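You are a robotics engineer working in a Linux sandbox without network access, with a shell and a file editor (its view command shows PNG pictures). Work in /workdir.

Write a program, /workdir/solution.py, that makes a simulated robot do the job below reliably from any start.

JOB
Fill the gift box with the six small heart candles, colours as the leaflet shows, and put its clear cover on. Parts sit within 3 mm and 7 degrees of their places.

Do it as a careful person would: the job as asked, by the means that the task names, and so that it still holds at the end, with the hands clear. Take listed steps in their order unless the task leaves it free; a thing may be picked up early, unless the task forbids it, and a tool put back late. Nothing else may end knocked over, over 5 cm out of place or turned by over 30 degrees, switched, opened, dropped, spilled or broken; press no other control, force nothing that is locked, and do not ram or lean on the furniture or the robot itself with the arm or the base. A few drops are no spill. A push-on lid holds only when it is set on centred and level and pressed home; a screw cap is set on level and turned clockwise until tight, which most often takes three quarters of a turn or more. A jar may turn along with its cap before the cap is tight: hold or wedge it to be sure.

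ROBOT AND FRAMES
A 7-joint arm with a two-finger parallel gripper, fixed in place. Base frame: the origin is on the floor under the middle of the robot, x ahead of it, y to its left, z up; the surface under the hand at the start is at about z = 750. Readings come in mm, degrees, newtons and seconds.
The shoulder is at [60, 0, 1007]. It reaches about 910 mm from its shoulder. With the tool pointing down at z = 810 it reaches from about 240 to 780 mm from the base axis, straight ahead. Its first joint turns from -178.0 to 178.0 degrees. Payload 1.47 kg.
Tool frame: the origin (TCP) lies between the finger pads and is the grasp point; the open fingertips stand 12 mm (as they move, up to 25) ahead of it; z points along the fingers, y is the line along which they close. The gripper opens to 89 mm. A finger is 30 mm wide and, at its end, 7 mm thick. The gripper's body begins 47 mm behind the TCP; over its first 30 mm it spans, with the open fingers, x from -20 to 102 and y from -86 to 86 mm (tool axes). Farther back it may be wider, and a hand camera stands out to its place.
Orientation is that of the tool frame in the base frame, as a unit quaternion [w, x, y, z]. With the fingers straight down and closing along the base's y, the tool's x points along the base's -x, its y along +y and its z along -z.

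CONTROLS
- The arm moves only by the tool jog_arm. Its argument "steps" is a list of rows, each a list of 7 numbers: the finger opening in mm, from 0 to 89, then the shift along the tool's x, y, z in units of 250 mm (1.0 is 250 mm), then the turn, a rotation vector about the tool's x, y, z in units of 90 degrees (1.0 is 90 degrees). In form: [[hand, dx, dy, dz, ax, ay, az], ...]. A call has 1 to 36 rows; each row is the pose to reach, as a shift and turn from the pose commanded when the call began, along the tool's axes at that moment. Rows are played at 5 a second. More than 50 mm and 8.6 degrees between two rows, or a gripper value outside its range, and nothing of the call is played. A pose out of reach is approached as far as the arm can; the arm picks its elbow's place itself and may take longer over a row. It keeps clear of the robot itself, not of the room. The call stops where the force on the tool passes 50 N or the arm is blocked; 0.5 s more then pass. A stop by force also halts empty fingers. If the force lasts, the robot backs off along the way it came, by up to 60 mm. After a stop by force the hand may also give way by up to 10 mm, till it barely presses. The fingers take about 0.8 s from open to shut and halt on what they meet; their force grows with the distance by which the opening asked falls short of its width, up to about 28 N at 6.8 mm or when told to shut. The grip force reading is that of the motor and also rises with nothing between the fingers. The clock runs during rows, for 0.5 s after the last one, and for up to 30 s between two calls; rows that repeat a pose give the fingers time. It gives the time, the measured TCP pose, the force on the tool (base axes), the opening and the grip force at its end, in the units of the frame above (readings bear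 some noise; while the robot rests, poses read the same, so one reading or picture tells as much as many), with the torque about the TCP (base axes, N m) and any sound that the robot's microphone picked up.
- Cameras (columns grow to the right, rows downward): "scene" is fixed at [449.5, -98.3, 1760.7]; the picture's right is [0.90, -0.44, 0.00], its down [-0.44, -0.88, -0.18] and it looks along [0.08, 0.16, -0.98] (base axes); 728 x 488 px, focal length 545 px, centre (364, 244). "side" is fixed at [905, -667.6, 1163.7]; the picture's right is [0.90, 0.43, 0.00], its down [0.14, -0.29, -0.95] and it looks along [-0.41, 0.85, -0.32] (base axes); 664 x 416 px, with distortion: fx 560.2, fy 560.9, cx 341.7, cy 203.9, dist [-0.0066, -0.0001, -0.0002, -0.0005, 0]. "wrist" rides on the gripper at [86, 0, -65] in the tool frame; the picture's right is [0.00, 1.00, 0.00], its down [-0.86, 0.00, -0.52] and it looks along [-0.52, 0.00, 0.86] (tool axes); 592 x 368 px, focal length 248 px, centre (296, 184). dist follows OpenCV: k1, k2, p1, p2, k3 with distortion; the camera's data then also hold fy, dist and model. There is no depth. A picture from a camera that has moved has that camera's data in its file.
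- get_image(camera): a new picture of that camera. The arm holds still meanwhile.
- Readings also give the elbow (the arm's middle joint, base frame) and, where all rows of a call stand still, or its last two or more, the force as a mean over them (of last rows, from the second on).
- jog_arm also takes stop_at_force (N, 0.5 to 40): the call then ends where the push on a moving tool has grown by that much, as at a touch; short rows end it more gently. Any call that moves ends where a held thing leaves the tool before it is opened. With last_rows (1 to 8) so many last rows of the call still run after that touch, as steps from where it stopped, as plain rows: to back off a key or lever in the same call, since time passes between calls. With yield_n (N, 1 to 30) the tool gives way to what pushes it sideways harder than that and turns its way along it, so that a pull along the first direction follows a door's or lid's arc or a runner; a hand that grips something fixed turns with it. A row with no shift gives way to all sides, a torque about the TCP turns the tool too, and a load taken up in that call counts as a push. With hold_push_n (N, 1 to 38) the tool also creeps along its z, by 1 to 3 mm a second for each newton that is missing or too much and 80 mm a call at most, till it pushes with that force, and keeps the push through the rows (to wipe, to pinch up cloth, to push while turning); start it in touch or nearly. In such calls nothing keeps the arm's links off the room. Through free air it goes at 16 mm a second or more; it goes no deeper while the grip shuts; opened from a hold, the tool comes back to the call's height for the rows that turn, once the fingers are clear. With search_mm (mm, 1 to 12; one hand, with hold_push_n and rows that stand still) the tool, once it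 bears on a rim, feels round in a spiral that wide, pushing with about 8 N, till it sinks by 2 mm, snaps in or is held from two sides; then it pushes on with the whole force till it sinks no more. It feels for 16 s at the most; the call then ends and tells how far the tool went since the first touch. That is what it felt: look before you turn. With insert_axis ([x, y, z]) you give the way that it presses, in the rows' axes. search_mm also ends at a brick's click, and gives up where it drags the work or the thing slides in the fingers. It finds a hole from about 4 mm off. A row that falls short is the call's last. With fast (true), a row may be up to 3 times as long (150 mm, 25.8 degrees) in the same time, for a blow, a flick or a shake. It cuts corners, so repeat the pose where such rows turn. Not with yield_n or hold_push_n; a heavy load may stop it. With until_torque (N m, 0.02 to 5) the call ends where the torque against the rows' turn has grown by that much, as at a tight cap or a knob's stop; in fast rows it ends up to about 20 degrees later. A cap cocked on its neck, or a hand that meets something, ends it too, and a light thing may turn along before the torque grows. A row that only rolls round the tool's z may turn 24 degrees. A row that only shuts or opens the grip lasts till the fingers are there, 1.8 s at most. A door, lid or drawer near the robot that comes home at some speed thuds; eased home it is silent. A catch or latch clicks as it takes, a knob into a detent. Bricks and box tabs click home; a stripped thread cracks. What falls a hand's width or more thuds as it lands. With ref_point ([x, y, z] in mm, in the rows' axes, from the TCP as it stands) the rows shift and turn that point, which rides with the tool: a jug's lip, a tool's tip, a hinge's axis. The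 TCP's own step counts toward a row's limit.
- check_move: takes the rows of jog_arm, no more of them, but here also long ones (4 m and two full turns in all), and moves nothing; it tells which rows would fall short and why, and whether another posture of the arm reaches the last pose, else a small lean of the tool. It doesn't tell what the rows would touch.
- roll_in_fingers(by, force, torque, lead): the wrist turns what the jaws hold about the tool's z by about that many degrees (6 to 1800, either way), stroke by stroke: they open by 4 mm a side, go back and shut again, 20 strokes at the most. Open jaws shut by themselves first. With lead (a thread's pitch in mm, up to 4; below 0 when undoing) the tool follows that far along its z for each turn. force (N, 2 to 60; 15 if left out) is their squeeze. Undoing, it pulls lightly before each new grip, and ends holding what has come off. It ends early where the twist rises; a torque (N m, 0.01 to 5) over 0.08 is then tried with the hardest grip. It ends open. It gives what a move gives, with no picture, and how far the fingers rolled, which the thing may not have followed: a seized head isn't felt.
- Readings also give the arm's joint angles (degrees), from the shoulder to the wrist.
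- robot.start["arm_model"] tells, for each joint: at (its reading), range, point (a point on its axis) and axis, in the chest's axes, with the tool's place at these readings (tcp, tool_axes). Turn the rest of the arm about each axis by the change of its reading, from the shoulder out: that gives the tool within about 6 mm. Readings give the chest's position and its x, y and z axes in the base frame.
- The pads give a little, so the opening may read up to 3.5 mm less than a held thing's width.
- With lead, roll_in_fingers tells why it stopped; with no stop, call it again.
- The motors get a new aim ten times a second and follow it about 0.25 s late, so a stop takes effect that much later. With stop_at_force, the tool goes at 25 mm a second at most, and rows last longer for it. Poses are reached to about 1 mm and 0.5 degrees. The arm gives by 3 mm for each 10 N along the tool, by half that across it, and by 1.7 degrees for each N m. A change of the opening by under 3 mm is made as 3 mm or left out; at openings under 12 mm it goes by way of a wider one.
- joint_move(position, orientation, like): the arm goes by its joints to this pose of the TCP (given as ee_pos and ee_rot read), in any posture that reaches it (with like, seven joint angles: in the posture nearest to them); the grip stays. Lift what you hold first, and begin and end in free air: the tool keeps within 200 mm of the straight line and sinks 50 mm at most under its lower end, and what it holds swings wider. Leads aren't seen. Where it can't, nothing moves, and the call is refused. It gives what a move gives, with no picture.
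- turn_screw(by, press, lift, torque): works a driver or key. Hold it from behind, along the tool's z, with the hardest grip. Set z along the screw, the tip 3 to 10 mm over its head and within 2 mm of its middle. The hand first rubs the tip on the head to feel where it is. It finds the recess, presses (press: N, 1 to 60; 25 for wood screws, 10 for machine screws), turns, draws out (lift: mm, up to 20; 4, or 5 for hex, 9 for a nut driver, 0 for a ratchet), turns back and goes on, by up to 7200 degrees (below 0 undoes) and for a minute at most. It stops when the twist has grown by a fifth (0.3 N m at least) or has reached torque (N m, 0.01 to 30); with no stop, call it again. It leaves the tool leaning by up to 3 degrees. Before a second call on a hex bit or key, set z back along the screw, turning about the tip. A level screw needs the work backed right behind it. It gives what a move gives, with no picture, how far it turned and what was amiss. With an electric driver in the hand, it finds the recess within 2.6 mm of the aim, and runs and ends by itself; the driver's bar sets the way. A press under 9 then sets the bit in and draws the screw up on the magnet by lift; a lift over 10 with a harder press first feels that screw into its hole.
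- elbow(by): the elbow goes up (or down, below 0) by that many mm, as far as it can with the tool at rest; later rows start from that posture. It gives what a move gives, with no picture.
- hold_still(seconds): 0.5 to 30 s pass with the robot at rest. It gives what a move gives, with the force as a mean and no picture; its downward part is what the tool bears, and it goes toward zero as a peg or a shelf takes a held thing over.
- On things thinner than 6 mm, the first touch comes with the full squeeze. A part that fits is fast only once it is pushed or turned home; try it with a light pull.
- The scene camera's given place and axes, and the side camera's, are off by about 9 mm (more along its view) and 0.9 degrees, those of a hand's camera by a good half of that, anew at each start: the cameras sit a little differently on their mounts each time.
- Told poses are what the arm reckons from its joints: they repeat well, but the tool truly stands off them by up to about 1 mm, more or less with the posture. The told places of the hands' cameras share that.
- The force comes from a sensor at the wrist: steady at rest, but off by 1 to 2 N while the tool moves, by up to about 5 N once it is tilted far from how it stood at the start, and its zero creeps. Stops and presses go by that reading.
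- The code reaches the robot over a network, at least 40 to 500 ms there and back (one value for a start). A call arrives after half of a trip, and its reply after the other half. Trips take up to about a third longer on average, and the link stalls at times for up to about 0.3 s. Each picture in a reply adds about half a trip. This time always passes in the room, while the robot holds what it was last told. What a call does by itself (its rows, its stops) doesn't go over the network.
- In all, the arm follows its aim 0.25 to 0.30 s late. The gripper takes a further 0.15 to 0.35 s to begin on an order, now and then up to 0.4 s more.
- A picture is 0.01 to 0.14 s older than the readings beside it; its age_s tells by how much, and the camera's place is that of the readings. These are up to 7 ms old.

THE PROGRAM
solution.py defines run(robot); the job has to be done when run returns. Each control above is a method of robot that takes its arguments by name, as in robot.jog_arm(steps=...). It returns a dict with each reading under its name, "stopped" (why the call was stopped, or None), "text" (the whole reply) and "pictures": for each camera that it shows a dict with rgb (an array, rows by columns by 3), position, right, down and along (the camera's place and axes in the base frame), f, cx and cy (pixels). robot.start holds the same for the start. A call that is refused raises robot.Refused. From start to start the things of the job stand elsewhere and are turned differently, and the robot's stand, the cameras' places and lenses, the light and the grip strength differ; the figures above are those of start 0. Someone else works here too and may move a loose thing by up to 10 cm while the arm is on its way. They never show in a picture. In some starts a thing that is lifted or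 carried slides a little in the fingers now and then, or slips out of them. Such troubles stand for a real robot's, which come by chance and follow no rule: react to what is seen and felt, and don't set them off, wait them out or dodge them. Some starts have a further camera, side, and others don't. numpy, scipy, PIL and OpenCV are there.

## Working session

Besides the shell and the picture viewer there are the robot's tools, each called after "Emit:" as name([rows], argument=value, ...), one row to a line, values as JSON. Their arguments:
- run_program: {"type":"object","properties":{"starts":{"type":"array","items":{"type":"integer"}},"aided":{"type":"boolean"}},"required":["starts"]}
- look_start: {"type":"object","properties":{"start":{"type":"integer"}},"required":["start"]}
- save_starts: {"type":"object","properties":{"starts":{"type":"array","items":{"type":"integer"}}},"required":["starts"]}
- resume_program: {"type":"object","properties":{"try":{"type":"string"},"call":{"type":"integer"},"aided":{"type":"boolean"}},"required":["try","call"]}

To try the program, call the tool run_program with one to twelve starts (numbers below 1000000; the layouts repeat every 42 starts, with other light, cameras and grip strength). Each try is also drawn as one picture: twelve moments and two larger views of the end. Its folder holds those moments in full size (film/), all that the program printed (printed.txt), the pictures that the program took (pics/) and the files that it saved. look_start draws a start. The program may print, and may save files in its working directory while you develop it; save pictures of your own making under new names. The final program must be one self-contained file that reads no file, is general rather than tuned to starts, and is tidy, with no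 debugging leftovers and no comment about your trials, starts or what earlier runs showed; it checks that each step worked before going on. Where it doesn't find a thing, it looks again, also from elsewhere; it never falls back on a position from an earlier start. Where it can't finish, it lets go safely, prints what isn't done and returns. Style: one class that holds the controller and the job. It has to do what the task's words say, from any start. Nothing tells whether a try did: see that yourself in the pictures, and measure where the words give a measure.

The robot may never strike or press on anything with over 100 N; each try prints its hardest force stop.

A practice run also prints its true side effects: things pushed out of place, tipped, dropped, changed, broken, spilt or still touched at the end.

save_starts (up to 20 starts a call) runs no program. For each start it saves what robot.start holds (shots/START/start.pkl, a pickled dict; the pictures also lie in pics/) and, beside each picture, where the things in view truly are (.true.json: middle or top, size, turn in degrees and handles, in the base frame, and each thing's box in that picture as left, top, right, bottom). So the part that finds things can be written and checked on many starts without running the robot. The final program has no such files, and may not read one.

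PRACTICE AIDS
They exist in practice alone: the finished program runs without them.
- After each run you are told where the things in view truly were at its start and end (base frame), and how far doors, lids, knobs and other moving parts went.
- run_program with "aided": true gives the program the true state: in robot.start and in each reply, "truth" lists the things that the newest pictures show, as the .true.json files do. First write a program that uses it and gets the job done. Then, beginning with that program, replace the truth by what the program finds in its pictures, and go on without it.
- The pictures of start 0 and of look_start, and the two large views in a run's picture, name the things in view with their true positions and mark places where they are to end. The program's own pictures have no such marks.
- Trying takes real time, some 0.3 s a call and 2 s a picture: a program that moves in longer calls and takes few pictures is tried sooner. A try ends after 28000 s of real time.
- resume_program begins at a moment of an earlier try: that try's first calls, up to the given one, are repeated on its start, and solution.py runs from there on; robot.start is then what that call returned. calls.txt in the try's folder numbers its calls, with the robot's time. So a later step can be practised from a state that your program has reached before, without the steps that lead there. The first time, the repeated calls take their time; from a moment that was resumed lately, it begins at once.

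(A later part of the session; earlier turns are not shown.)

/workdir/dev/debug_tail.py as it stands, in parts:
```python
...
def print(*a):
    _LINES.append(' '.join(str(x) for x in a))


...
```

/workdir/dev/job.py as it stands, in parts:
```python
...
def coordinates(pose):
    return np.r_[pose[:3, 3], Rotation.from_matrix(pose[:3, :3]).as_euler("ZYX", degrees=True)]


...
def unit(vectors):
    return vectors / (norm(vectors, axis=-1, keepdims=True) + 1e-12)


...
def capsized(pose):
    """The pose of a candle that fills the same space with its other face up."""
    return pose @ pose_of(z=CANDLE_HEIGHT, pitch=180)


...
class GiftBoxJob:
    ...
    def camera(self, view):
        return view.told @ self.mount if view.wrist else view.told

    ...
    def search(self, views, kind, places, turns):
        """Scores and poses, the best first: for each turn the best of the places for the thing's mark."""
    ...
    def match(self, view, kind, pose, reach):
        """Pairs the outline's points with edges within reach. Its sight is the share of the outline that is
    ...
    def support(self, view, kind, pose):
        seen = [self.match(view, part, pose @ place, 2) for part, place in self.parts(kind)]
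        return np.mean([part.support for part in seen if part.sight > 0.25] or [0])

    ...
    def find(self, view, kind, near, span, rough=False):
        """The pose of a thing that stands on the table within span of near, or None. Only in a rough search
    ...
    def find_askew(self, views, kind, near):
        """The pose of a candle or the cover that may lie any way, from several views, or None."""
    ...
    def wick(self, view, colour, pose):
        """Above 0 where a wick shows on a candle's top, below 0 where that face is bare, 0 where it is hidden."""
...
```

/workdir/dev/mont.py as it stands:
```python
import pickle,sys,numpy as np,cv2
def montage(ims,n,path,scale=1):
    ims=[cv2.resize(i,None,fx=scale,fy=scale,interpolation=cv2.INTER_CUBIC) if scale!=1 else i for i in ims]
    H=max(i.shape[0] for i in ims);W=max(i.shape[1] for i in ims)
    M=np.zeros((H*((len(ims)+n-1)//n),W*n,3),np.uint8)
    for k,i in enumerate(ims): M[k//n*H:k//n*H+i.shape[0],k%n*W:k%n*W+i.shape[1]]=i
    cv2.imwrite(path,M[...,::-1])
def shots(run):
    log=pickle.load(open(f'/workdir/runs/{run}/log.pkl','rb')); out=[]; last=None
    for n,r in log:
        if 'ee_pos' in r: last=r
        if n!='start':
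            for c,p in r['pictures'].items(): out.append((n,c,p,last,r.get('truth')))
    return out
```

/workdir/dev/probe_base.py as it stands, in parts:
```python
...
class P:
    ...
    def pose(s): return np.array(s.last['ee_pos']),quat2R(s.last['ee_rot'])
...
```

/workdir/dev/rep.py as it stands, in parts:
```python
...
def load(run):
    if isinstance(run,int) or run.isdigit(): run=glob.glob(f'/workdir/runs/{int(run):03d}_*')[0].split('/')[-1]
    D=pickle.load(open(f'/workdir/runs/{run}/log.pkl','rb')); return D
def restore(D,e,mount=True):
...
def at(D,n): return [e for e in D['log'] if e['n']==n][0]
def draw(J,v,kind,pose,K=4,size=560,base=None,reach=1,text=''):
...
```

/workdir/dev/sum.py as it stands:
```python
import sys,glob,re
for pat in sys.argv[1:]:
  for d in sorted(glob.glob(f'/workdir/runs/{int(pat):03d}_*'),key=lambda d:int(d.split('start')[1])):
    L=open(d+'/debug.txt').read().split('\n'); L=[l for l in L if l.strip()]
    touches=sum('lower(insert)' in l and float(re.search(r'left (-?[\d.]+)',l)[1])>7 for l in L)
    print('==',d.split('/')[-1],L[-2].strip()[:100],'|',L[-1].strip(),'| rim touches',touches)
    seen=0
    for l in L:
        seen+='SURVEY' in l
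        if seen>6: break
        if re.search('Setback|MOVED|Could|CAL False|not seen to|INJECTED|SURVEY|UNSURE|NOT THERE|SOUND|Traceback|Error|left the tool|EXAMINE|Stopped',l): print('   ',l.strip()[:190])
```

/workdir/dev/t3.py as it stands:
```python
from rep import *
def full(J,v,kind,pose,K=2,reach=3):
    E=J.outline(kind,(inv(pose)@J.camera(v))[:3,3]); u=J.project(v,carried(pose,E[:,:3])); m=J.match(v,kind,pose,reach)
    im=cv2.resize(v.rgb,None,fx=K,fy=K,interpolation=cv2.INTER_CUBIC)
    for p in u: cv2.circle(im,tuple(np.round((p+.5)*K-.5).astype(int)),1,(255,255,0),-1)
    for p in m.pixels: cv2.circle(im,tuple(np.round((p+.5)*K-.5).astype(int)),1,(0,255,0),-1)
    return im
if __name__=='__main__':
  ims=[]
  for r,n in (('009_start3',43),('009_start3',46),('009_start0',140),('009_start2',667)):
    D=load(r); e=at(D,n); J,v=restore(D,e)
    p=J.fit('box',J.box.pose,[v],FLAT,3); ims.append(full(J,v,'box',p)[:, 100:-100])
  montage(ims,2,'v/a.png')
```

Emit:
run_program(starts=[2,11,12,13,14,15], aided=true)

```text
start 2: the program ran to its end; ended at 676 s after 394 calls; force stops 0; side effects: none; picture: runs/020_start2/film.png
truly, at the start (base frame, mm): heart gift box middle [673.0, 134.0, 759.0], turned -40.0 degrees; small red heart candle middle [550.0, 61.0, 762.0], turned 137.0 degrees; small purple heart candle middle [446.0, 318.0, 762.0], turned -175.0 degrees; small teal heart candle middle [546.0, 395.0, 762.0], turned -40.0 degrees; small teal heart candle middle [558.0, 292.0, 762.0], turned -166.0 degrees; small red heart candle middle [401.0, 239.0, 762.0], turned -63.0 degrees; small purple heart candle middle [493.0, 106.0, 762.0], turned 159.0 degrees; clear gift box cover middle [800.0, -40.0, 780.0],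 turned 44.0 degrees; toy frog middle [565.0, 569.0, 814.0], turned -59.0 degrees; toy mouse middle [533.0, 610.0, 803.0], turned -59.0 degrees; toy crab middle [475.0, 654.0, 797.0], turned -53.0 degrees; toy duck middle [510.0, 635.0, 792.0], turned -53.0 degrees; toy lamb middle [449.0, 679.0, 796.0], turned -53.0 degrees; pink bauble middle [371.0, 697.0, 785.0], turned -45.0 degrees; toy pig middle [574.0, 644.0, 847.0], turned -59.0 degrees; toy owl middle [609.0, 610.0, 846.0], turned -59.0 degrees
truly, at the end (base frame, mm): heart gift box middle [674.0, 136.0, 759.0], turned -40.0 degrees; small red heart candle middle [651.0, 109.0, 771.0], turned -40.0 degrees; small purple heart candle middle [695.0, 161.0, 771.0], turned -39.0 degrees; small teal heart candle middle [748.0, 115.0, 771.0], turned -39.0 degrees; small teal heart candle middle [599.0, 154.0, 771.0], turned -40.0 degrees; small red heart candle middle [641.0, 206.0, 771.0], turned -39.0 degrees; small purple heart candle middle [704.0, 64.0, 771.0], turned -40.0 degrees; clear gift box cover middle [674.0, 136.0, 785.0], turned -40.0 degrees
solution.py:1288: UserWarning: Gimbal lock detected. Setting third angle to zero since it is not possible to uniquely determine all angles.
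  grip = self.choose(things, self.goal(place))
The box is filled and its cover is on. calls 394 clock 675.6 cpu 51

start 11: the program ran to its end; ended at 776 s after 424 calls; force stops 0; side effects: none; picture: runs/020_start11/film.png
truly, at the start (base frame, mm): heart gift box middle [626.0, 16.0, 759.0], turned -136.0 degrees; small red heart candle middle [467.0, 174.0, 762.0], turned 54.0 degrees; small purple heart candle middle [615.0, 183.0, 762.0], turned -38.0 degrees; small teal heart candle middle [556.0, 300.0, 762.0], turned -126.0 degrees; small teal heart candle middle [624.0, 387.0, 762.0], turned -157.0 degrees; small red heart candle middle [514.0, 95.0, 762.0], turned -108.0 degrees; small purple heart candle middle [490.0, 343.0, 762.0], turned -39.0 degrees; clear gift box cover middle [781.0, -75.0, 780.0], turned 42.0 degrees
truly, at the end (base frame, mm): heart gift box middle [625.0, 16.0, 759.0], turned -135.0 degrees; small red heart candle middle [600.0, 42.0, 771.0], turned -136.0 degrees; small purple heart candle middle [551.0, -7.0, 771.0], turned -135.0 degrees; small teal heart candle middle [598.0, -55.0, 771.0], turned -135.0 degrees; small teal heart candle middle [650.0, 91.0, 771.0], turned -135.0 degrees; small red heart candle middle [698.0, 42.0, 771.0], turned -133.0 degrees; small purple heart candle middle [648.0, -7.0, 771.0], turned -135.0 degrees; clear gift box cover middle [624.0, 16.0, 785.0], turned -135.0 degrees; gift box leaflet middle [854.0, 193.0, 883.0], turned -45.0 degrees
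solution.py:1288: UserWarning: Gimbal lock detected. Setting third angle to zero since it is not possible to uniquely determine all angles.
  grip = self.choose(things, self.goal(place))
solution.py:1210: UserWarning: Gimbal lock detected. Setting third angle to zero since it is not possible to uniquely determine all angles.
  self.expect(thing, rest)
The box is filled and its cover is on. calls 424 clock 775.8 cpu 55

start 12: the program ran to its end; ended at 1074 s after 547 calls; force stops 0; side effects: none; picture: runs/020_start12/film.png
truly, at the start (base frame, mm): heart gift box middle [675.0, 212.0, 759.0], turned -44.0 degrees; small red heart candle middle [511.0, 283.0, 762.0], turned 16.0 degrees; small purple heart candle middle [501.0, 416.0, 762.0], turned -27.0 degrees; small teal heart candle middle [628.0, 417.0, 762.0], turned 105.0 degrees; small teal heart candle middle [559.0, 138.0, 762.0], turned 164.0 degrees; small red heart candle middle [386.0, 321.0, 762.0], turned -126.0 degrees; small purple heart candle middle [556.0, 482.0, 762.0], turned 58.0 degrees; clear gift box cover middle [826.0, 35.0, 780.0], turned 48.0 degrees
truly, at the end (base frame, mm): heart gift box middle [674.0, 210.0, 759.0], turned -44.0 degrees; small red heart candle middle [646.0, 281.0, 771.0], turned -44.0 degrees; small purple heart candle middle [697.0, 233.0, 771.0], turned -42.0 degrees; small teal heart candle middle [598.0, 233.0, 771.0], turned -44.0 degrees; small teal heart candle middle [748.0, 184.0, 771.0], turned -44.0 degrees; small red heart candle middle [649.0, 185.0, 771.0], turned -44.0 degrees; small purple heart candle middle [699.0, 135.0, 771.0], turned -44.0 degrees; clear gift box cover middle [674.0, 209.0, 785.0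], turned -44.0 degrees
The box is filled and its cover is on. calls 547 clock 1073.8 cpu 68

start 13: the program ran to its end; ended at 39 s after 20 calls; force stops 0; side effects: none; picture: runs/020_start13/film.png
truly, at the start (base frame, mm): heart gift box middle [630.0, 132.0, 759.0], turned -132.0 degrees; small red heart candle middle [459.0, 240.0, 762.0], turned 62.0 degrees; small purple heart candle middle [643.0, 424.0, 762.0], turned 12.0 degrees; small teal heart candle middle [414.0, 323.0, 762.0], turned 57.0 degrees; small teal heart candle middle [479.0, 387.0, 762.0], turned -112.0 degrees; small red heart candle middle [544.0, 475.0, 762.0], turned 167.0 degrees; small purple heart candle middle [558.0, 320.0, 762.0], turned -38.0 degrees; clear gift box cover middle [777.0, -20.0, 780.0], turned 39.0 degrees; toy frog middle [529.0, 605.0, 814.0], turned -59.0 degrees; toy mouse middle [498.0, 645.0, 803.0], turned -59.0 degrees; toy crab middle [440.0, 689.0, 797.0], turned -53.0 degrees; toy duck middle [475.0, 671.0, 792.0], turned -53.0 degrees; toy lamb middle [414.0, 714.0, 796.0], turned -53.0 degrees; pink bauble middle [336.0, 732.0, 785.0], turned -45.0 degrees; toy pig middle [539.0, 679.0, 847.0], turned -59.0 degrees; toy owl middle [573.0, 646.0, 846.0], turned -59.0 degrees
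truly, at the end (base frame, mm): heart gift box middle [630.0, 132.0, 759.0], turned -132.0 degrees; small red heart candle middle [459.0, 240.0, 762.0], turned 62.0 degrees; small purple heart candle middle [643.0, 424.0, 762.0], turned 12.0 degrees; small teal heart candle middle [414.0, 323.0, 762.0], turned 57.0 degrees; small teal heart candle middle [479.0, 387.0, 762.0], turned -112.0 degrees; small red heart candle middle [544.0, 475.0, 762.0], turned 167.0 degrees; small purple heart candle middle [558.0, 320.0, 762.0], turned -38.0 degrees; clear gift box cover middle [777.0, -20.0, 780.0], turned 39.0 degrees
Not done: 6 of the candles, and the cover. calls 20 clock 39.1 cpu 5

start 14: the program ran to its end; ended at 726 s after 394 calls; force stops 0; side effects: none; picture: runs/020_start14/film.png
truly, at the start (base frame, mm): heart gift box middle [657.0, 158.0, 759.0], turned -44.0 degrees; small red heart candle middle [436.0, 142.0, 762.0], turned 56.0 degrees; small purple heart candle middle [558.0, 425.0, 762.0], turned -72.0 degrees; small teal heart candle middle [413.0, 256.0, 762.0], turned -74.0 degrees; small teal heart candle middle [527.0, 99.0, 762.0], turned 27.0 degrees; small red heart candle middle [579.0, 20.0, 762.0], turned 82.0 degrees; small purple heart candle middle [545.0, 309.0, 762.0], turned -73.0 degrees; clear gift box cover middle [814.0, -58.0, 780.0], turned 45.0 degrees
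truly, at the end (base frame, mm): heart gift box middle [655.0, 155.0, 759.0], turned -44.0 degrees; small red heart candle middle [628.0, 228.0, 771.0], turned -43.0 degrees; small purple heart candle middle [678.0, 179.0, 771.0], turned -44.0 degrees; small teal heart candle middle [580.0, 179.0, 771.0], turned -44.0 degrees; small teal heart candle middle [728.0, 130.0, 771.0], turned -44.0 degrees; small red heart candle middle [631.0, 129.0, 771.0], turned -47.0 degrees; small purple heart candle middle [681.0, 80.0, 771.0], turned -45.0 degrees; clear gift box cover middle [656.0, 155.0, 785.0], turned -44.0 degrees
The box is filled and its cover is on. calls 394 clock 726.1 cpu 54

start 15: the program ran to its end; ended at 831 s after 461 calls; force stops 0; side effects: none; picture: runs/020_start15/film.png
truly, at the start (base frame, mm): heart gift box middle [316.0, 577.0, 759.0], turned -3.0 degrees; small red heart candle middle [220.0, 434.0, 762.0], turned -23.0 degrees; small purple heart candle middle [128.0, 593.0, 762.0], turned 75.0 degrees; small teal heart candle middle [152.0, 513.0, 762.0], turned -159.0 degrees; small teal heart candle middle [380.0, 439.0, 762.0], turned 168.0 degrees; small red heart candle middle [123.0, 428.0, 762.0], turned 128.0 degrees; small purple heart candle middle [86.0, 689.0, 762.0], turned -154.0 degrees; clear gift box cover middle [544.0, 524.0, 780.0], turned 78.0 degrees
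truly, at the end (base frame, mm): heart gift box middle [318.0, 571.0, 759.0], turned -4.0 degrees; small red heart candle middle [315.0, 535.0, 771.0], turned -5.0 degrees; small purple heart candle middle [320.0, 602.0, 771.0], turned -4.0 degrees; small teal heart candle middle [245.0, 540.0, 771.0], turned -4.0 degrees; small teal heart candle middle [390.0, 597.0, 771.0], turned -4.0 degrees; small red heart candle middle [251.0, 608.0, 771.0], turned -7.0 degrees; small purple heart candle middle [384.0, 530.0, 771.0], turned -6.0 degrees; clear gift box cover middle [317.0, 571.0, 785.0], turned -4.0 degrees
solution.py:1288: UserWarning: Gimbal lock detected. Setting third angle to zero since it is not possible to uniquely determine all angles.
  grip = self.choose(things, self.goal(place))
solution.py:1210: UserWarning: Gimbal lock detected. Setting third angle to zero since it is not possible to uniquely determine all angles.
  self.expect(thing, rest)
The box is filled and its cover is on. calls 461 clock 831.2 cpu 62
```

```bash
cd /workdir/dev && python - <<'E'
s=open('sum.py').read()
s=s.replace("if re.search('Setback","if 'slipped out' in l and 'INJECTED' in prev: prev=l; continue\n        prev=l\n        if re.search('Setback").replace("seen=0\n","seen=0; prev=''\n")
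s=s.replace("l.strip()[:190]","re.sub(r'small | heart candle|\\.0\\b|\\(\\x27\\w+\\[[^\\]]*\\]|near \\[[^\\]]*\\]','',l.strip())[:150]")
s=s.replace("MOVED|","MOVED.*tilt [1-9]|")
open('sum.py','w').write(s)
E
python sum.py 20 | grep -v "INJECTED\|NOT THERE" | cut -c1-150
```

```text
== 020_start2 The box is filled and its cover is on. | calls 394 clock 675.6 cpu 51 | rim touches 2
    EXAMINE [26, 28, 31]   err[-0.3  0.   0.3] yaw-0.9 tilt0', 'lean 2', [0.85, 0.79, 0.87]) 2.4s
    [83] MOVED purple [692, 154, 781] 58 tilt 92
    EXAMINE [83, 85, 88]   err[0.2 0.4 0.5] yaw-1.9 tilt92', 'lean 92', [0.74, 0.81, 0.8]) 2.5s
    EXAMINE [141, 143, 146]   err[ 0.3 -0.1 -0.1] yaw-1.2 tilt0', 'lean 4', [0.73, 0.77, 0.85]) 2.5s
    EXAMINE [197, 199, 202]   err[ 0.6 -0.1  0.3] yaw1 tilt0', 'lean 2', [0.74, 0.81, 0.86]) 2.5s
    EXAMINE [249, 251, 254]   err[-0.  -0.3  0.4] yaw-0.9 tilt0', 'lean 1', [0.85, 0.77, 0.93]) 2.4s
    EXAMINE [301, 303, 306]   err[-0.  -0.2  0.7] yaw-0.3 tilt0', 'lean 1', [0.75, 0.89, 0.75]) 2.4s
    EXAMINE [355, 357, 360]   err[-0.1 -0.1 -0. ] yaw-0.2 tilt0', 'lean 0', [0.64, 0.77, 0.75]) 1.5s
== 020_start11 The box is filled and its cover is on. | calls 424 clock 775.8 cpu 55 | rim touches 0
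    CAL False [0, 0, 0, 0, 0, 0] box[625.3  13.5   0.   43.6   0.    0. ] err[-0.7 -2.5  0.5] yaw179.6 tilt0 leaflet False [922.6  65.9 750.  -44.4   
    EXAMINE [41, 43, 46]   err[-3.  -1.  -0.7] yaw-0.7 tilt0', 'lean 3', [0.79, 0.72, 0.82]) 2.5s
    EXAMINE [96, 98, 101]   err[-3.2 -1.1 -0.1] yaw-0.2 tilt0', 'lean 4', [0.78, 0.68, 0.89]) 2.4s
    EXAMINE [151, 153, 156]   err[-2.8 -0.9  0. ] yaw-0.6 tilt0', 'lean 3', [0.69, 0.82, 0.86]) 2.5s
    [202] MOVED teal [634, 150, 771] -128 tilt 30
    EXAMINE [202, 204, 206]   err[-2.5 -1.6 -0.1] yaw0.7 tilt30', 'lean 29', [0.92, 0.84, 0.81]) 2.4s
    EXAMINE [252, 254, 257]   err[-2.4 -1.  -0.4] yaw-0.8 tilt0', 'lean 4', [0.8, 0.77, 0.84]) 2.4s
    [308] MOVED purple [549, 123, 762] -94 tilt 180
    [324] MOVED purple [525, 128, 768] -34 tilt 90
    EXAMINE [326, 328, 331]   err[-2.5 -1.3  1.2] yaw-2.1 tilt90', 'lean 89', [0.87, 0.69, 0.85]) 2.5s
    [384] MOVED clear gift box cover [655, -10, 805] -111 tilt 9
    EXAMINE [384, 386, 389]   err[-2.8 -0.6 -1. ] yaw-0.8 tilt9', 'lean 9', [0.73, 0.61, 0.77]) 1.4s
== 020_start12 The box is filled and its cover is on. | calls 547 clock 1073.8 cpu 68 | rim touches 1
    EXAMINE [28, 30, 33]   err[ 0.6 -0.3 -0.1] yaw-0 tilt0', 'lean 1', [0.84, 0.83, 0.89]) 2.4s
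    [79] MOVED purple [661, 258, 789] -17 tilt 35
    EXAMINE [79, 81, 84]   err[ 1.2 -0.3 -0.8] yaw0.3 tilt35', 'lean 32', [0.78, 0.88, 0.66]) 2.5s
    [131] SURVEY
    EXAMINE [153, 155, 158]   err[ 0.8 -0.7  0.4] yaw-0.1 tilt0', 'lean 1', [0.78, 0.84, 0.93]) 2.4s
    [205] MOVED teal [615, 342, 764] 33 tilt 6
    EXAMINE [357, 359, 362]   err[ 0.7 -0.5 -0.2] yaw0.1 tilt0', 'lean 3', [0.87, 0.85, 0.89]) 2.5s
    [407] MOVED purple [670, 217, 788] -27 tilt 35
    EXAMINE [407, 409, 412]   err[ 0.1 -0.8  1.1] yaw-0.6 tilt35', 'lean 35', [0.83, 0.93, 0.87]) 2.5s
    [470] jog_arm n=18 t=920.5 pos=[749.8, 103.6, 878.4] w=34.3 F=[-0.9, -0.4, 0.4] q=[21, 38, -9, 85, -28, 42, 73] stopped in row 5: the held thing l
    Setback with the cover: it slipped out of the fingers
    EXAMINE [474, 476, 478]   err[ 0.4 -0.7  0.4] yaw0.5 tilt0', 'lean 1', [0.84, 0.8, 0.79]) 1.4s
    [508] MOVED clear gift box cover [617, 243, 799] -18 tilt 9
    EXAMINE [508, 510, 513]   err[ 0.9 -0.4  0.6] yaw0.1 tilt9', 'lean 9', [0.85, 0.83, 0.76]) 1.4s
== 020_start13 Not done: 6 of the candles, and the cover. | calls 20 clock 39.1 cpu 5 | rim touches 0
    CAL False [0, 0, 0, 0, 0, 0] box[634.5 135.4   7.5  47.9   0.7  -0.9] err[4.5 3.6 8. ] yaw179.9 tilt0 leaflet False [921.6 113.8 750.  -46.3   0. 
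    CAL False [0, 0, 0, 0, 0, 0] box[634.5 135.4   7.7  47.9   0.7  -0.9] err[4.4 3.6 8.2] yaw179.9 tilt0 leaflet False [921.6 113.8 750.  -46.2   0. 
    CAL False [0, 0, 0, 0, 0, 0] box[634.5 135.4   7.7  47.9   0.7  -0.9] err[4.5 3.6 8.2] yaw179.9 tilt0 leaflet False [921.6 113.8 750.  -46.2   0. 
    Stopped: the box could not be found and measured
== 020_start14 The box is filled and its cover is on. | calls 394 clock 726.1 cpu 54 | rim touches 0
    EXAMINE [30, 32, 35]   err[ 0.5 -0.1  0.2] yaw0.2 tilt0', 'lean 1', [0.69, 0.85, 0.69]) 2.5s
    [79] jog_arm n=3 t=153.2 pos=[568, 427.7, 811.5] w=30.4 F=[-0.1, -0.2, -0.2] q=[39, 48, 2, 72, -2, 60, 3] stopped in row 3: the held thing left th
    Setback with the purple candle: it slipped out of the fingers
    EXAMINE [100, 102, 105]   err[ 0.9 -0.4  0.4] yaw0.3 tilt0', 'lean 1', [0.82, 0.75, 0.88]) 2.5s
    [152] MOVED teal [641, 126, 781] -6 tilt 25
    EXAMINE [152, 154, 156]   err[1.3 0.4 0.6] yaw1.2 tilt25', 'lean 24', [0.85, 0.93, 0.85]) 2.5s
    EXAMINE [204, 206, 209]   err[ 1.2 -0.3 -0. ] yaw0.1 tilt0', 'lean 1', [0.85, 0.86, 0.93]) 2.5s
    [215] jog_arm n=4 t=407.2 pos=[558.3, 205.1, 845.8] w=31.3 F=[0, 0.2, 0] q=[2, 23, 23, 110, -12, 50, -7] stopped in row 4: the held thing left the
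    Setback with the teal candle: it slipped out of the fingers
    EXAMINE [219, 221, 224]   err[ 1.3  0.4 -0. ] yaw-0.4 tilt0', 'lean 0', [0.83, 0.85, 0.93]) 2.6s
    EXAMINE [269, 271, 273]   err[ 0.8 -0.2  0.2] yaw-0.3 tilt0', 'lean 1', [0.76, 0.94, 0.91]) 2.4s
    [286] MOVED purple [601, 215, 789] -25 tilt 33
    EXAMINE [286, 288, 291]   err[ 1.2 -0.4  0. ] yaw0.1 tilt33', 'lean 31', [0.86, 0.86, 0.85]) 2.5s
    [313] jog_arm n=3 t=588.4 pos=[555.5, 310.2, 811] w=31.3 F=[-0.2, 0.3, 0.1] q=[17, 33, 17, 99, -12, 49, -6] stopped in row 3: the held thing left 
    Setback with the purple candle: it slipped out of the fingers
    [355] MOVED clear gift box cover [728, 36, 796] 2 tilt 13
    EXAMINE [355, 357, 359]   err[ 1.4  0.  -0.2] yaw-0.1 tilt13', 'lean 12', [0.97, 0.8, 0.79]) 1.2s
== 020_start15 The box is filled and its cover is on. | calls 461 clock 831.2 cpu 62 | rim touches 1
    EXAMINE [29, 31, 34]   err[ 0.4 -0.5  0.2] yaw0.4 tilt0', 'lean 2', [0.76, 0.89, 0.77]) 2.3s
    EXAMINE [82, 84, 87]   err[0.5 0.3 0.8] yaw0.9 tilt0', 'lean 0', [0.75, 0.86, 0.82]) 2.5s
    [134] MOVED teal [390, 534, 780] 72 tilt 22
    EXAMINE [134, 136, 138]   err[0.6 0.1 0.8] yaw0.6 tilt22', 'lean 21', [0.85, 0.8, 0.82]) 2.7s
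    [184] MOVED teal [173, 552, 768] -119 tilt 90
    EXAMINE [184, 186, 189]   err[ 2.5 -0.2  0.4] yaw179 tilt90', 'lean 89', [0.95, 0.94, 0.79]) 2.5s
    [202] MOVED teal [136, 549, 762] 32 tilt 180
    [219] MOVED teal [121, 512, 768] -12 tilt 90
    EXAMINE [221, 223, 226]   err[1.3 0.9 0.9] yaw-179.7 tilt90', 'lean 90', [0.94, 0.91, 0.81]) 2.4s
    [237] MOVED teal [131, 512, 762] -36 tilt 180
    [256] MOVED teal [136, 513, 768] 31 tilt 90
    EXAMINE [258, 260, 263]   err[ 1.9 -0.1  0.9] yaw-0.7 tilt90', 'lean 89', [0.86, 0.74, 0.95]) 2.5s
    [312] MOVED red [312, 540, 778] -11 tilt 17
    EXAMINE [312, 314, 317]   err[0.2 0.2 0.5] yaw-0.1 tilt17', 'lean 16', [0.84, 0.94, 0.91]) 2.4s
    EXAMINE [370, 372, 375]   err[ 0.5 -0.1  0.4] yaw-0.9 tilt0', 'lean 3', [0.83, 0.77, 0.81]) 2.4s
    [423] MOVED clear gift box cover [336, 582, 799] 0 tilt 9
    EXAMINE [423, 425, 428]   err[ 0.9 -0.3  0.7] yaw0.4 tilt9', 'lean 8', [0.77, 0.82, 0.86]) 1.4s
```

```bash
cd /workdir/dev && cat > t8.py <<'E'
from rep import *
from t3 import full
ims=[]
for r,cnt in (('020_start13',2),('020_start11',4)):
  D=load(r)
  for e in [e for e in D['log'] if e['wrist']][:cnt]:
    J,v=restore(D,e); p=J.find(v,'box',J.box.pose[:3,3],130,rough=True)
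    print(r,e['n'],coordinates(J.box.pose),p is not None and (coordinates(p),round(J.support(v,'box',p),2),round(J.match(v,'box',p,2).sight,2)))
    ims.append(full(J,v,'box',p if p is not None else J.box.pose,1))
montage(ims,3,'v/a.png')
D=load('020_start15'); ims=[]
for ns in ((184,186,189),(221,223,226)):
    es=[at(D,n) for n in ns]; V=[restore(D,e)[1] for e in es]; J,v=restore(D,es[-1])
    t=[t for t in es[-1]['truth'] if t.get('tilt')==90][0]
    p=J.find_askew(V,'teal',np.array(t['centre']))
    print([round(float(J.wick(v,'teal',p)),2) for v in V],[round(float(J.wick(v,'teal',capsized(p))),2) for v in V],[round(float(unit(J.camera(v)[:3,3]-p[:3,3])@p[:3,2]),2) for v in V])
    ims+=[draw(J,v,'teal',p,3.5,260) for v in V]
montage(ims,6,'v/b.png')
E
python t8.py
```

```text
020_start13 5 [634.5 135.4 757.5  47.9   0.7  -0.9] (array([631. , 131.9, 750. ,  48. ,   0. ,   0. ]), np.float64(0.14), np.float64(1.0))
020_start13 11 [634.5 135.4 757.7  47.9   0.7  -0.9] (array([638. , 128.4, 750. ,  48. ,   0. ,   0. ]), np.float64(0.2), np.float64(1.0))
020_start11 5 [633.   18.3 762.2  44.3  -0.3  -0.1] (array([622.9,  13.8, 749.9,  43.6,   0.4,  -0.2]), np.float64(0.97), np.float64(1.0))
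020_start11 7 [622.9  13.8 750.   43.6   0.    0. ] (array([622.5,  14.2, 750.1,  43.5,   0. ,   0.6]), np.float64(0.98), np.float64(0.74))
020_start11 9 [622.5  14.2 750.   43.5   0.    0. ] (array([625.3,  13.5, 750.1,  43.6,   0.3,   0.5]), np.float64(0.99), np.float64(0.83))
020_start11 11 [625.3  13.5 750.   43.6   0.    0. ] (array([628.8,  24. , 750. ,  45. ,   0. ,   0. ]), np.float64(0.1), np.float64(0.81))
[0.0, 0.16, 0.0] [0.0, 0.0, 0.14] [0.12, 0.54, -0.36]
[0.17, 0.0, 0.0] [0.0, 0.0, 0.0] [0.57, -0.05, -0.13]
```

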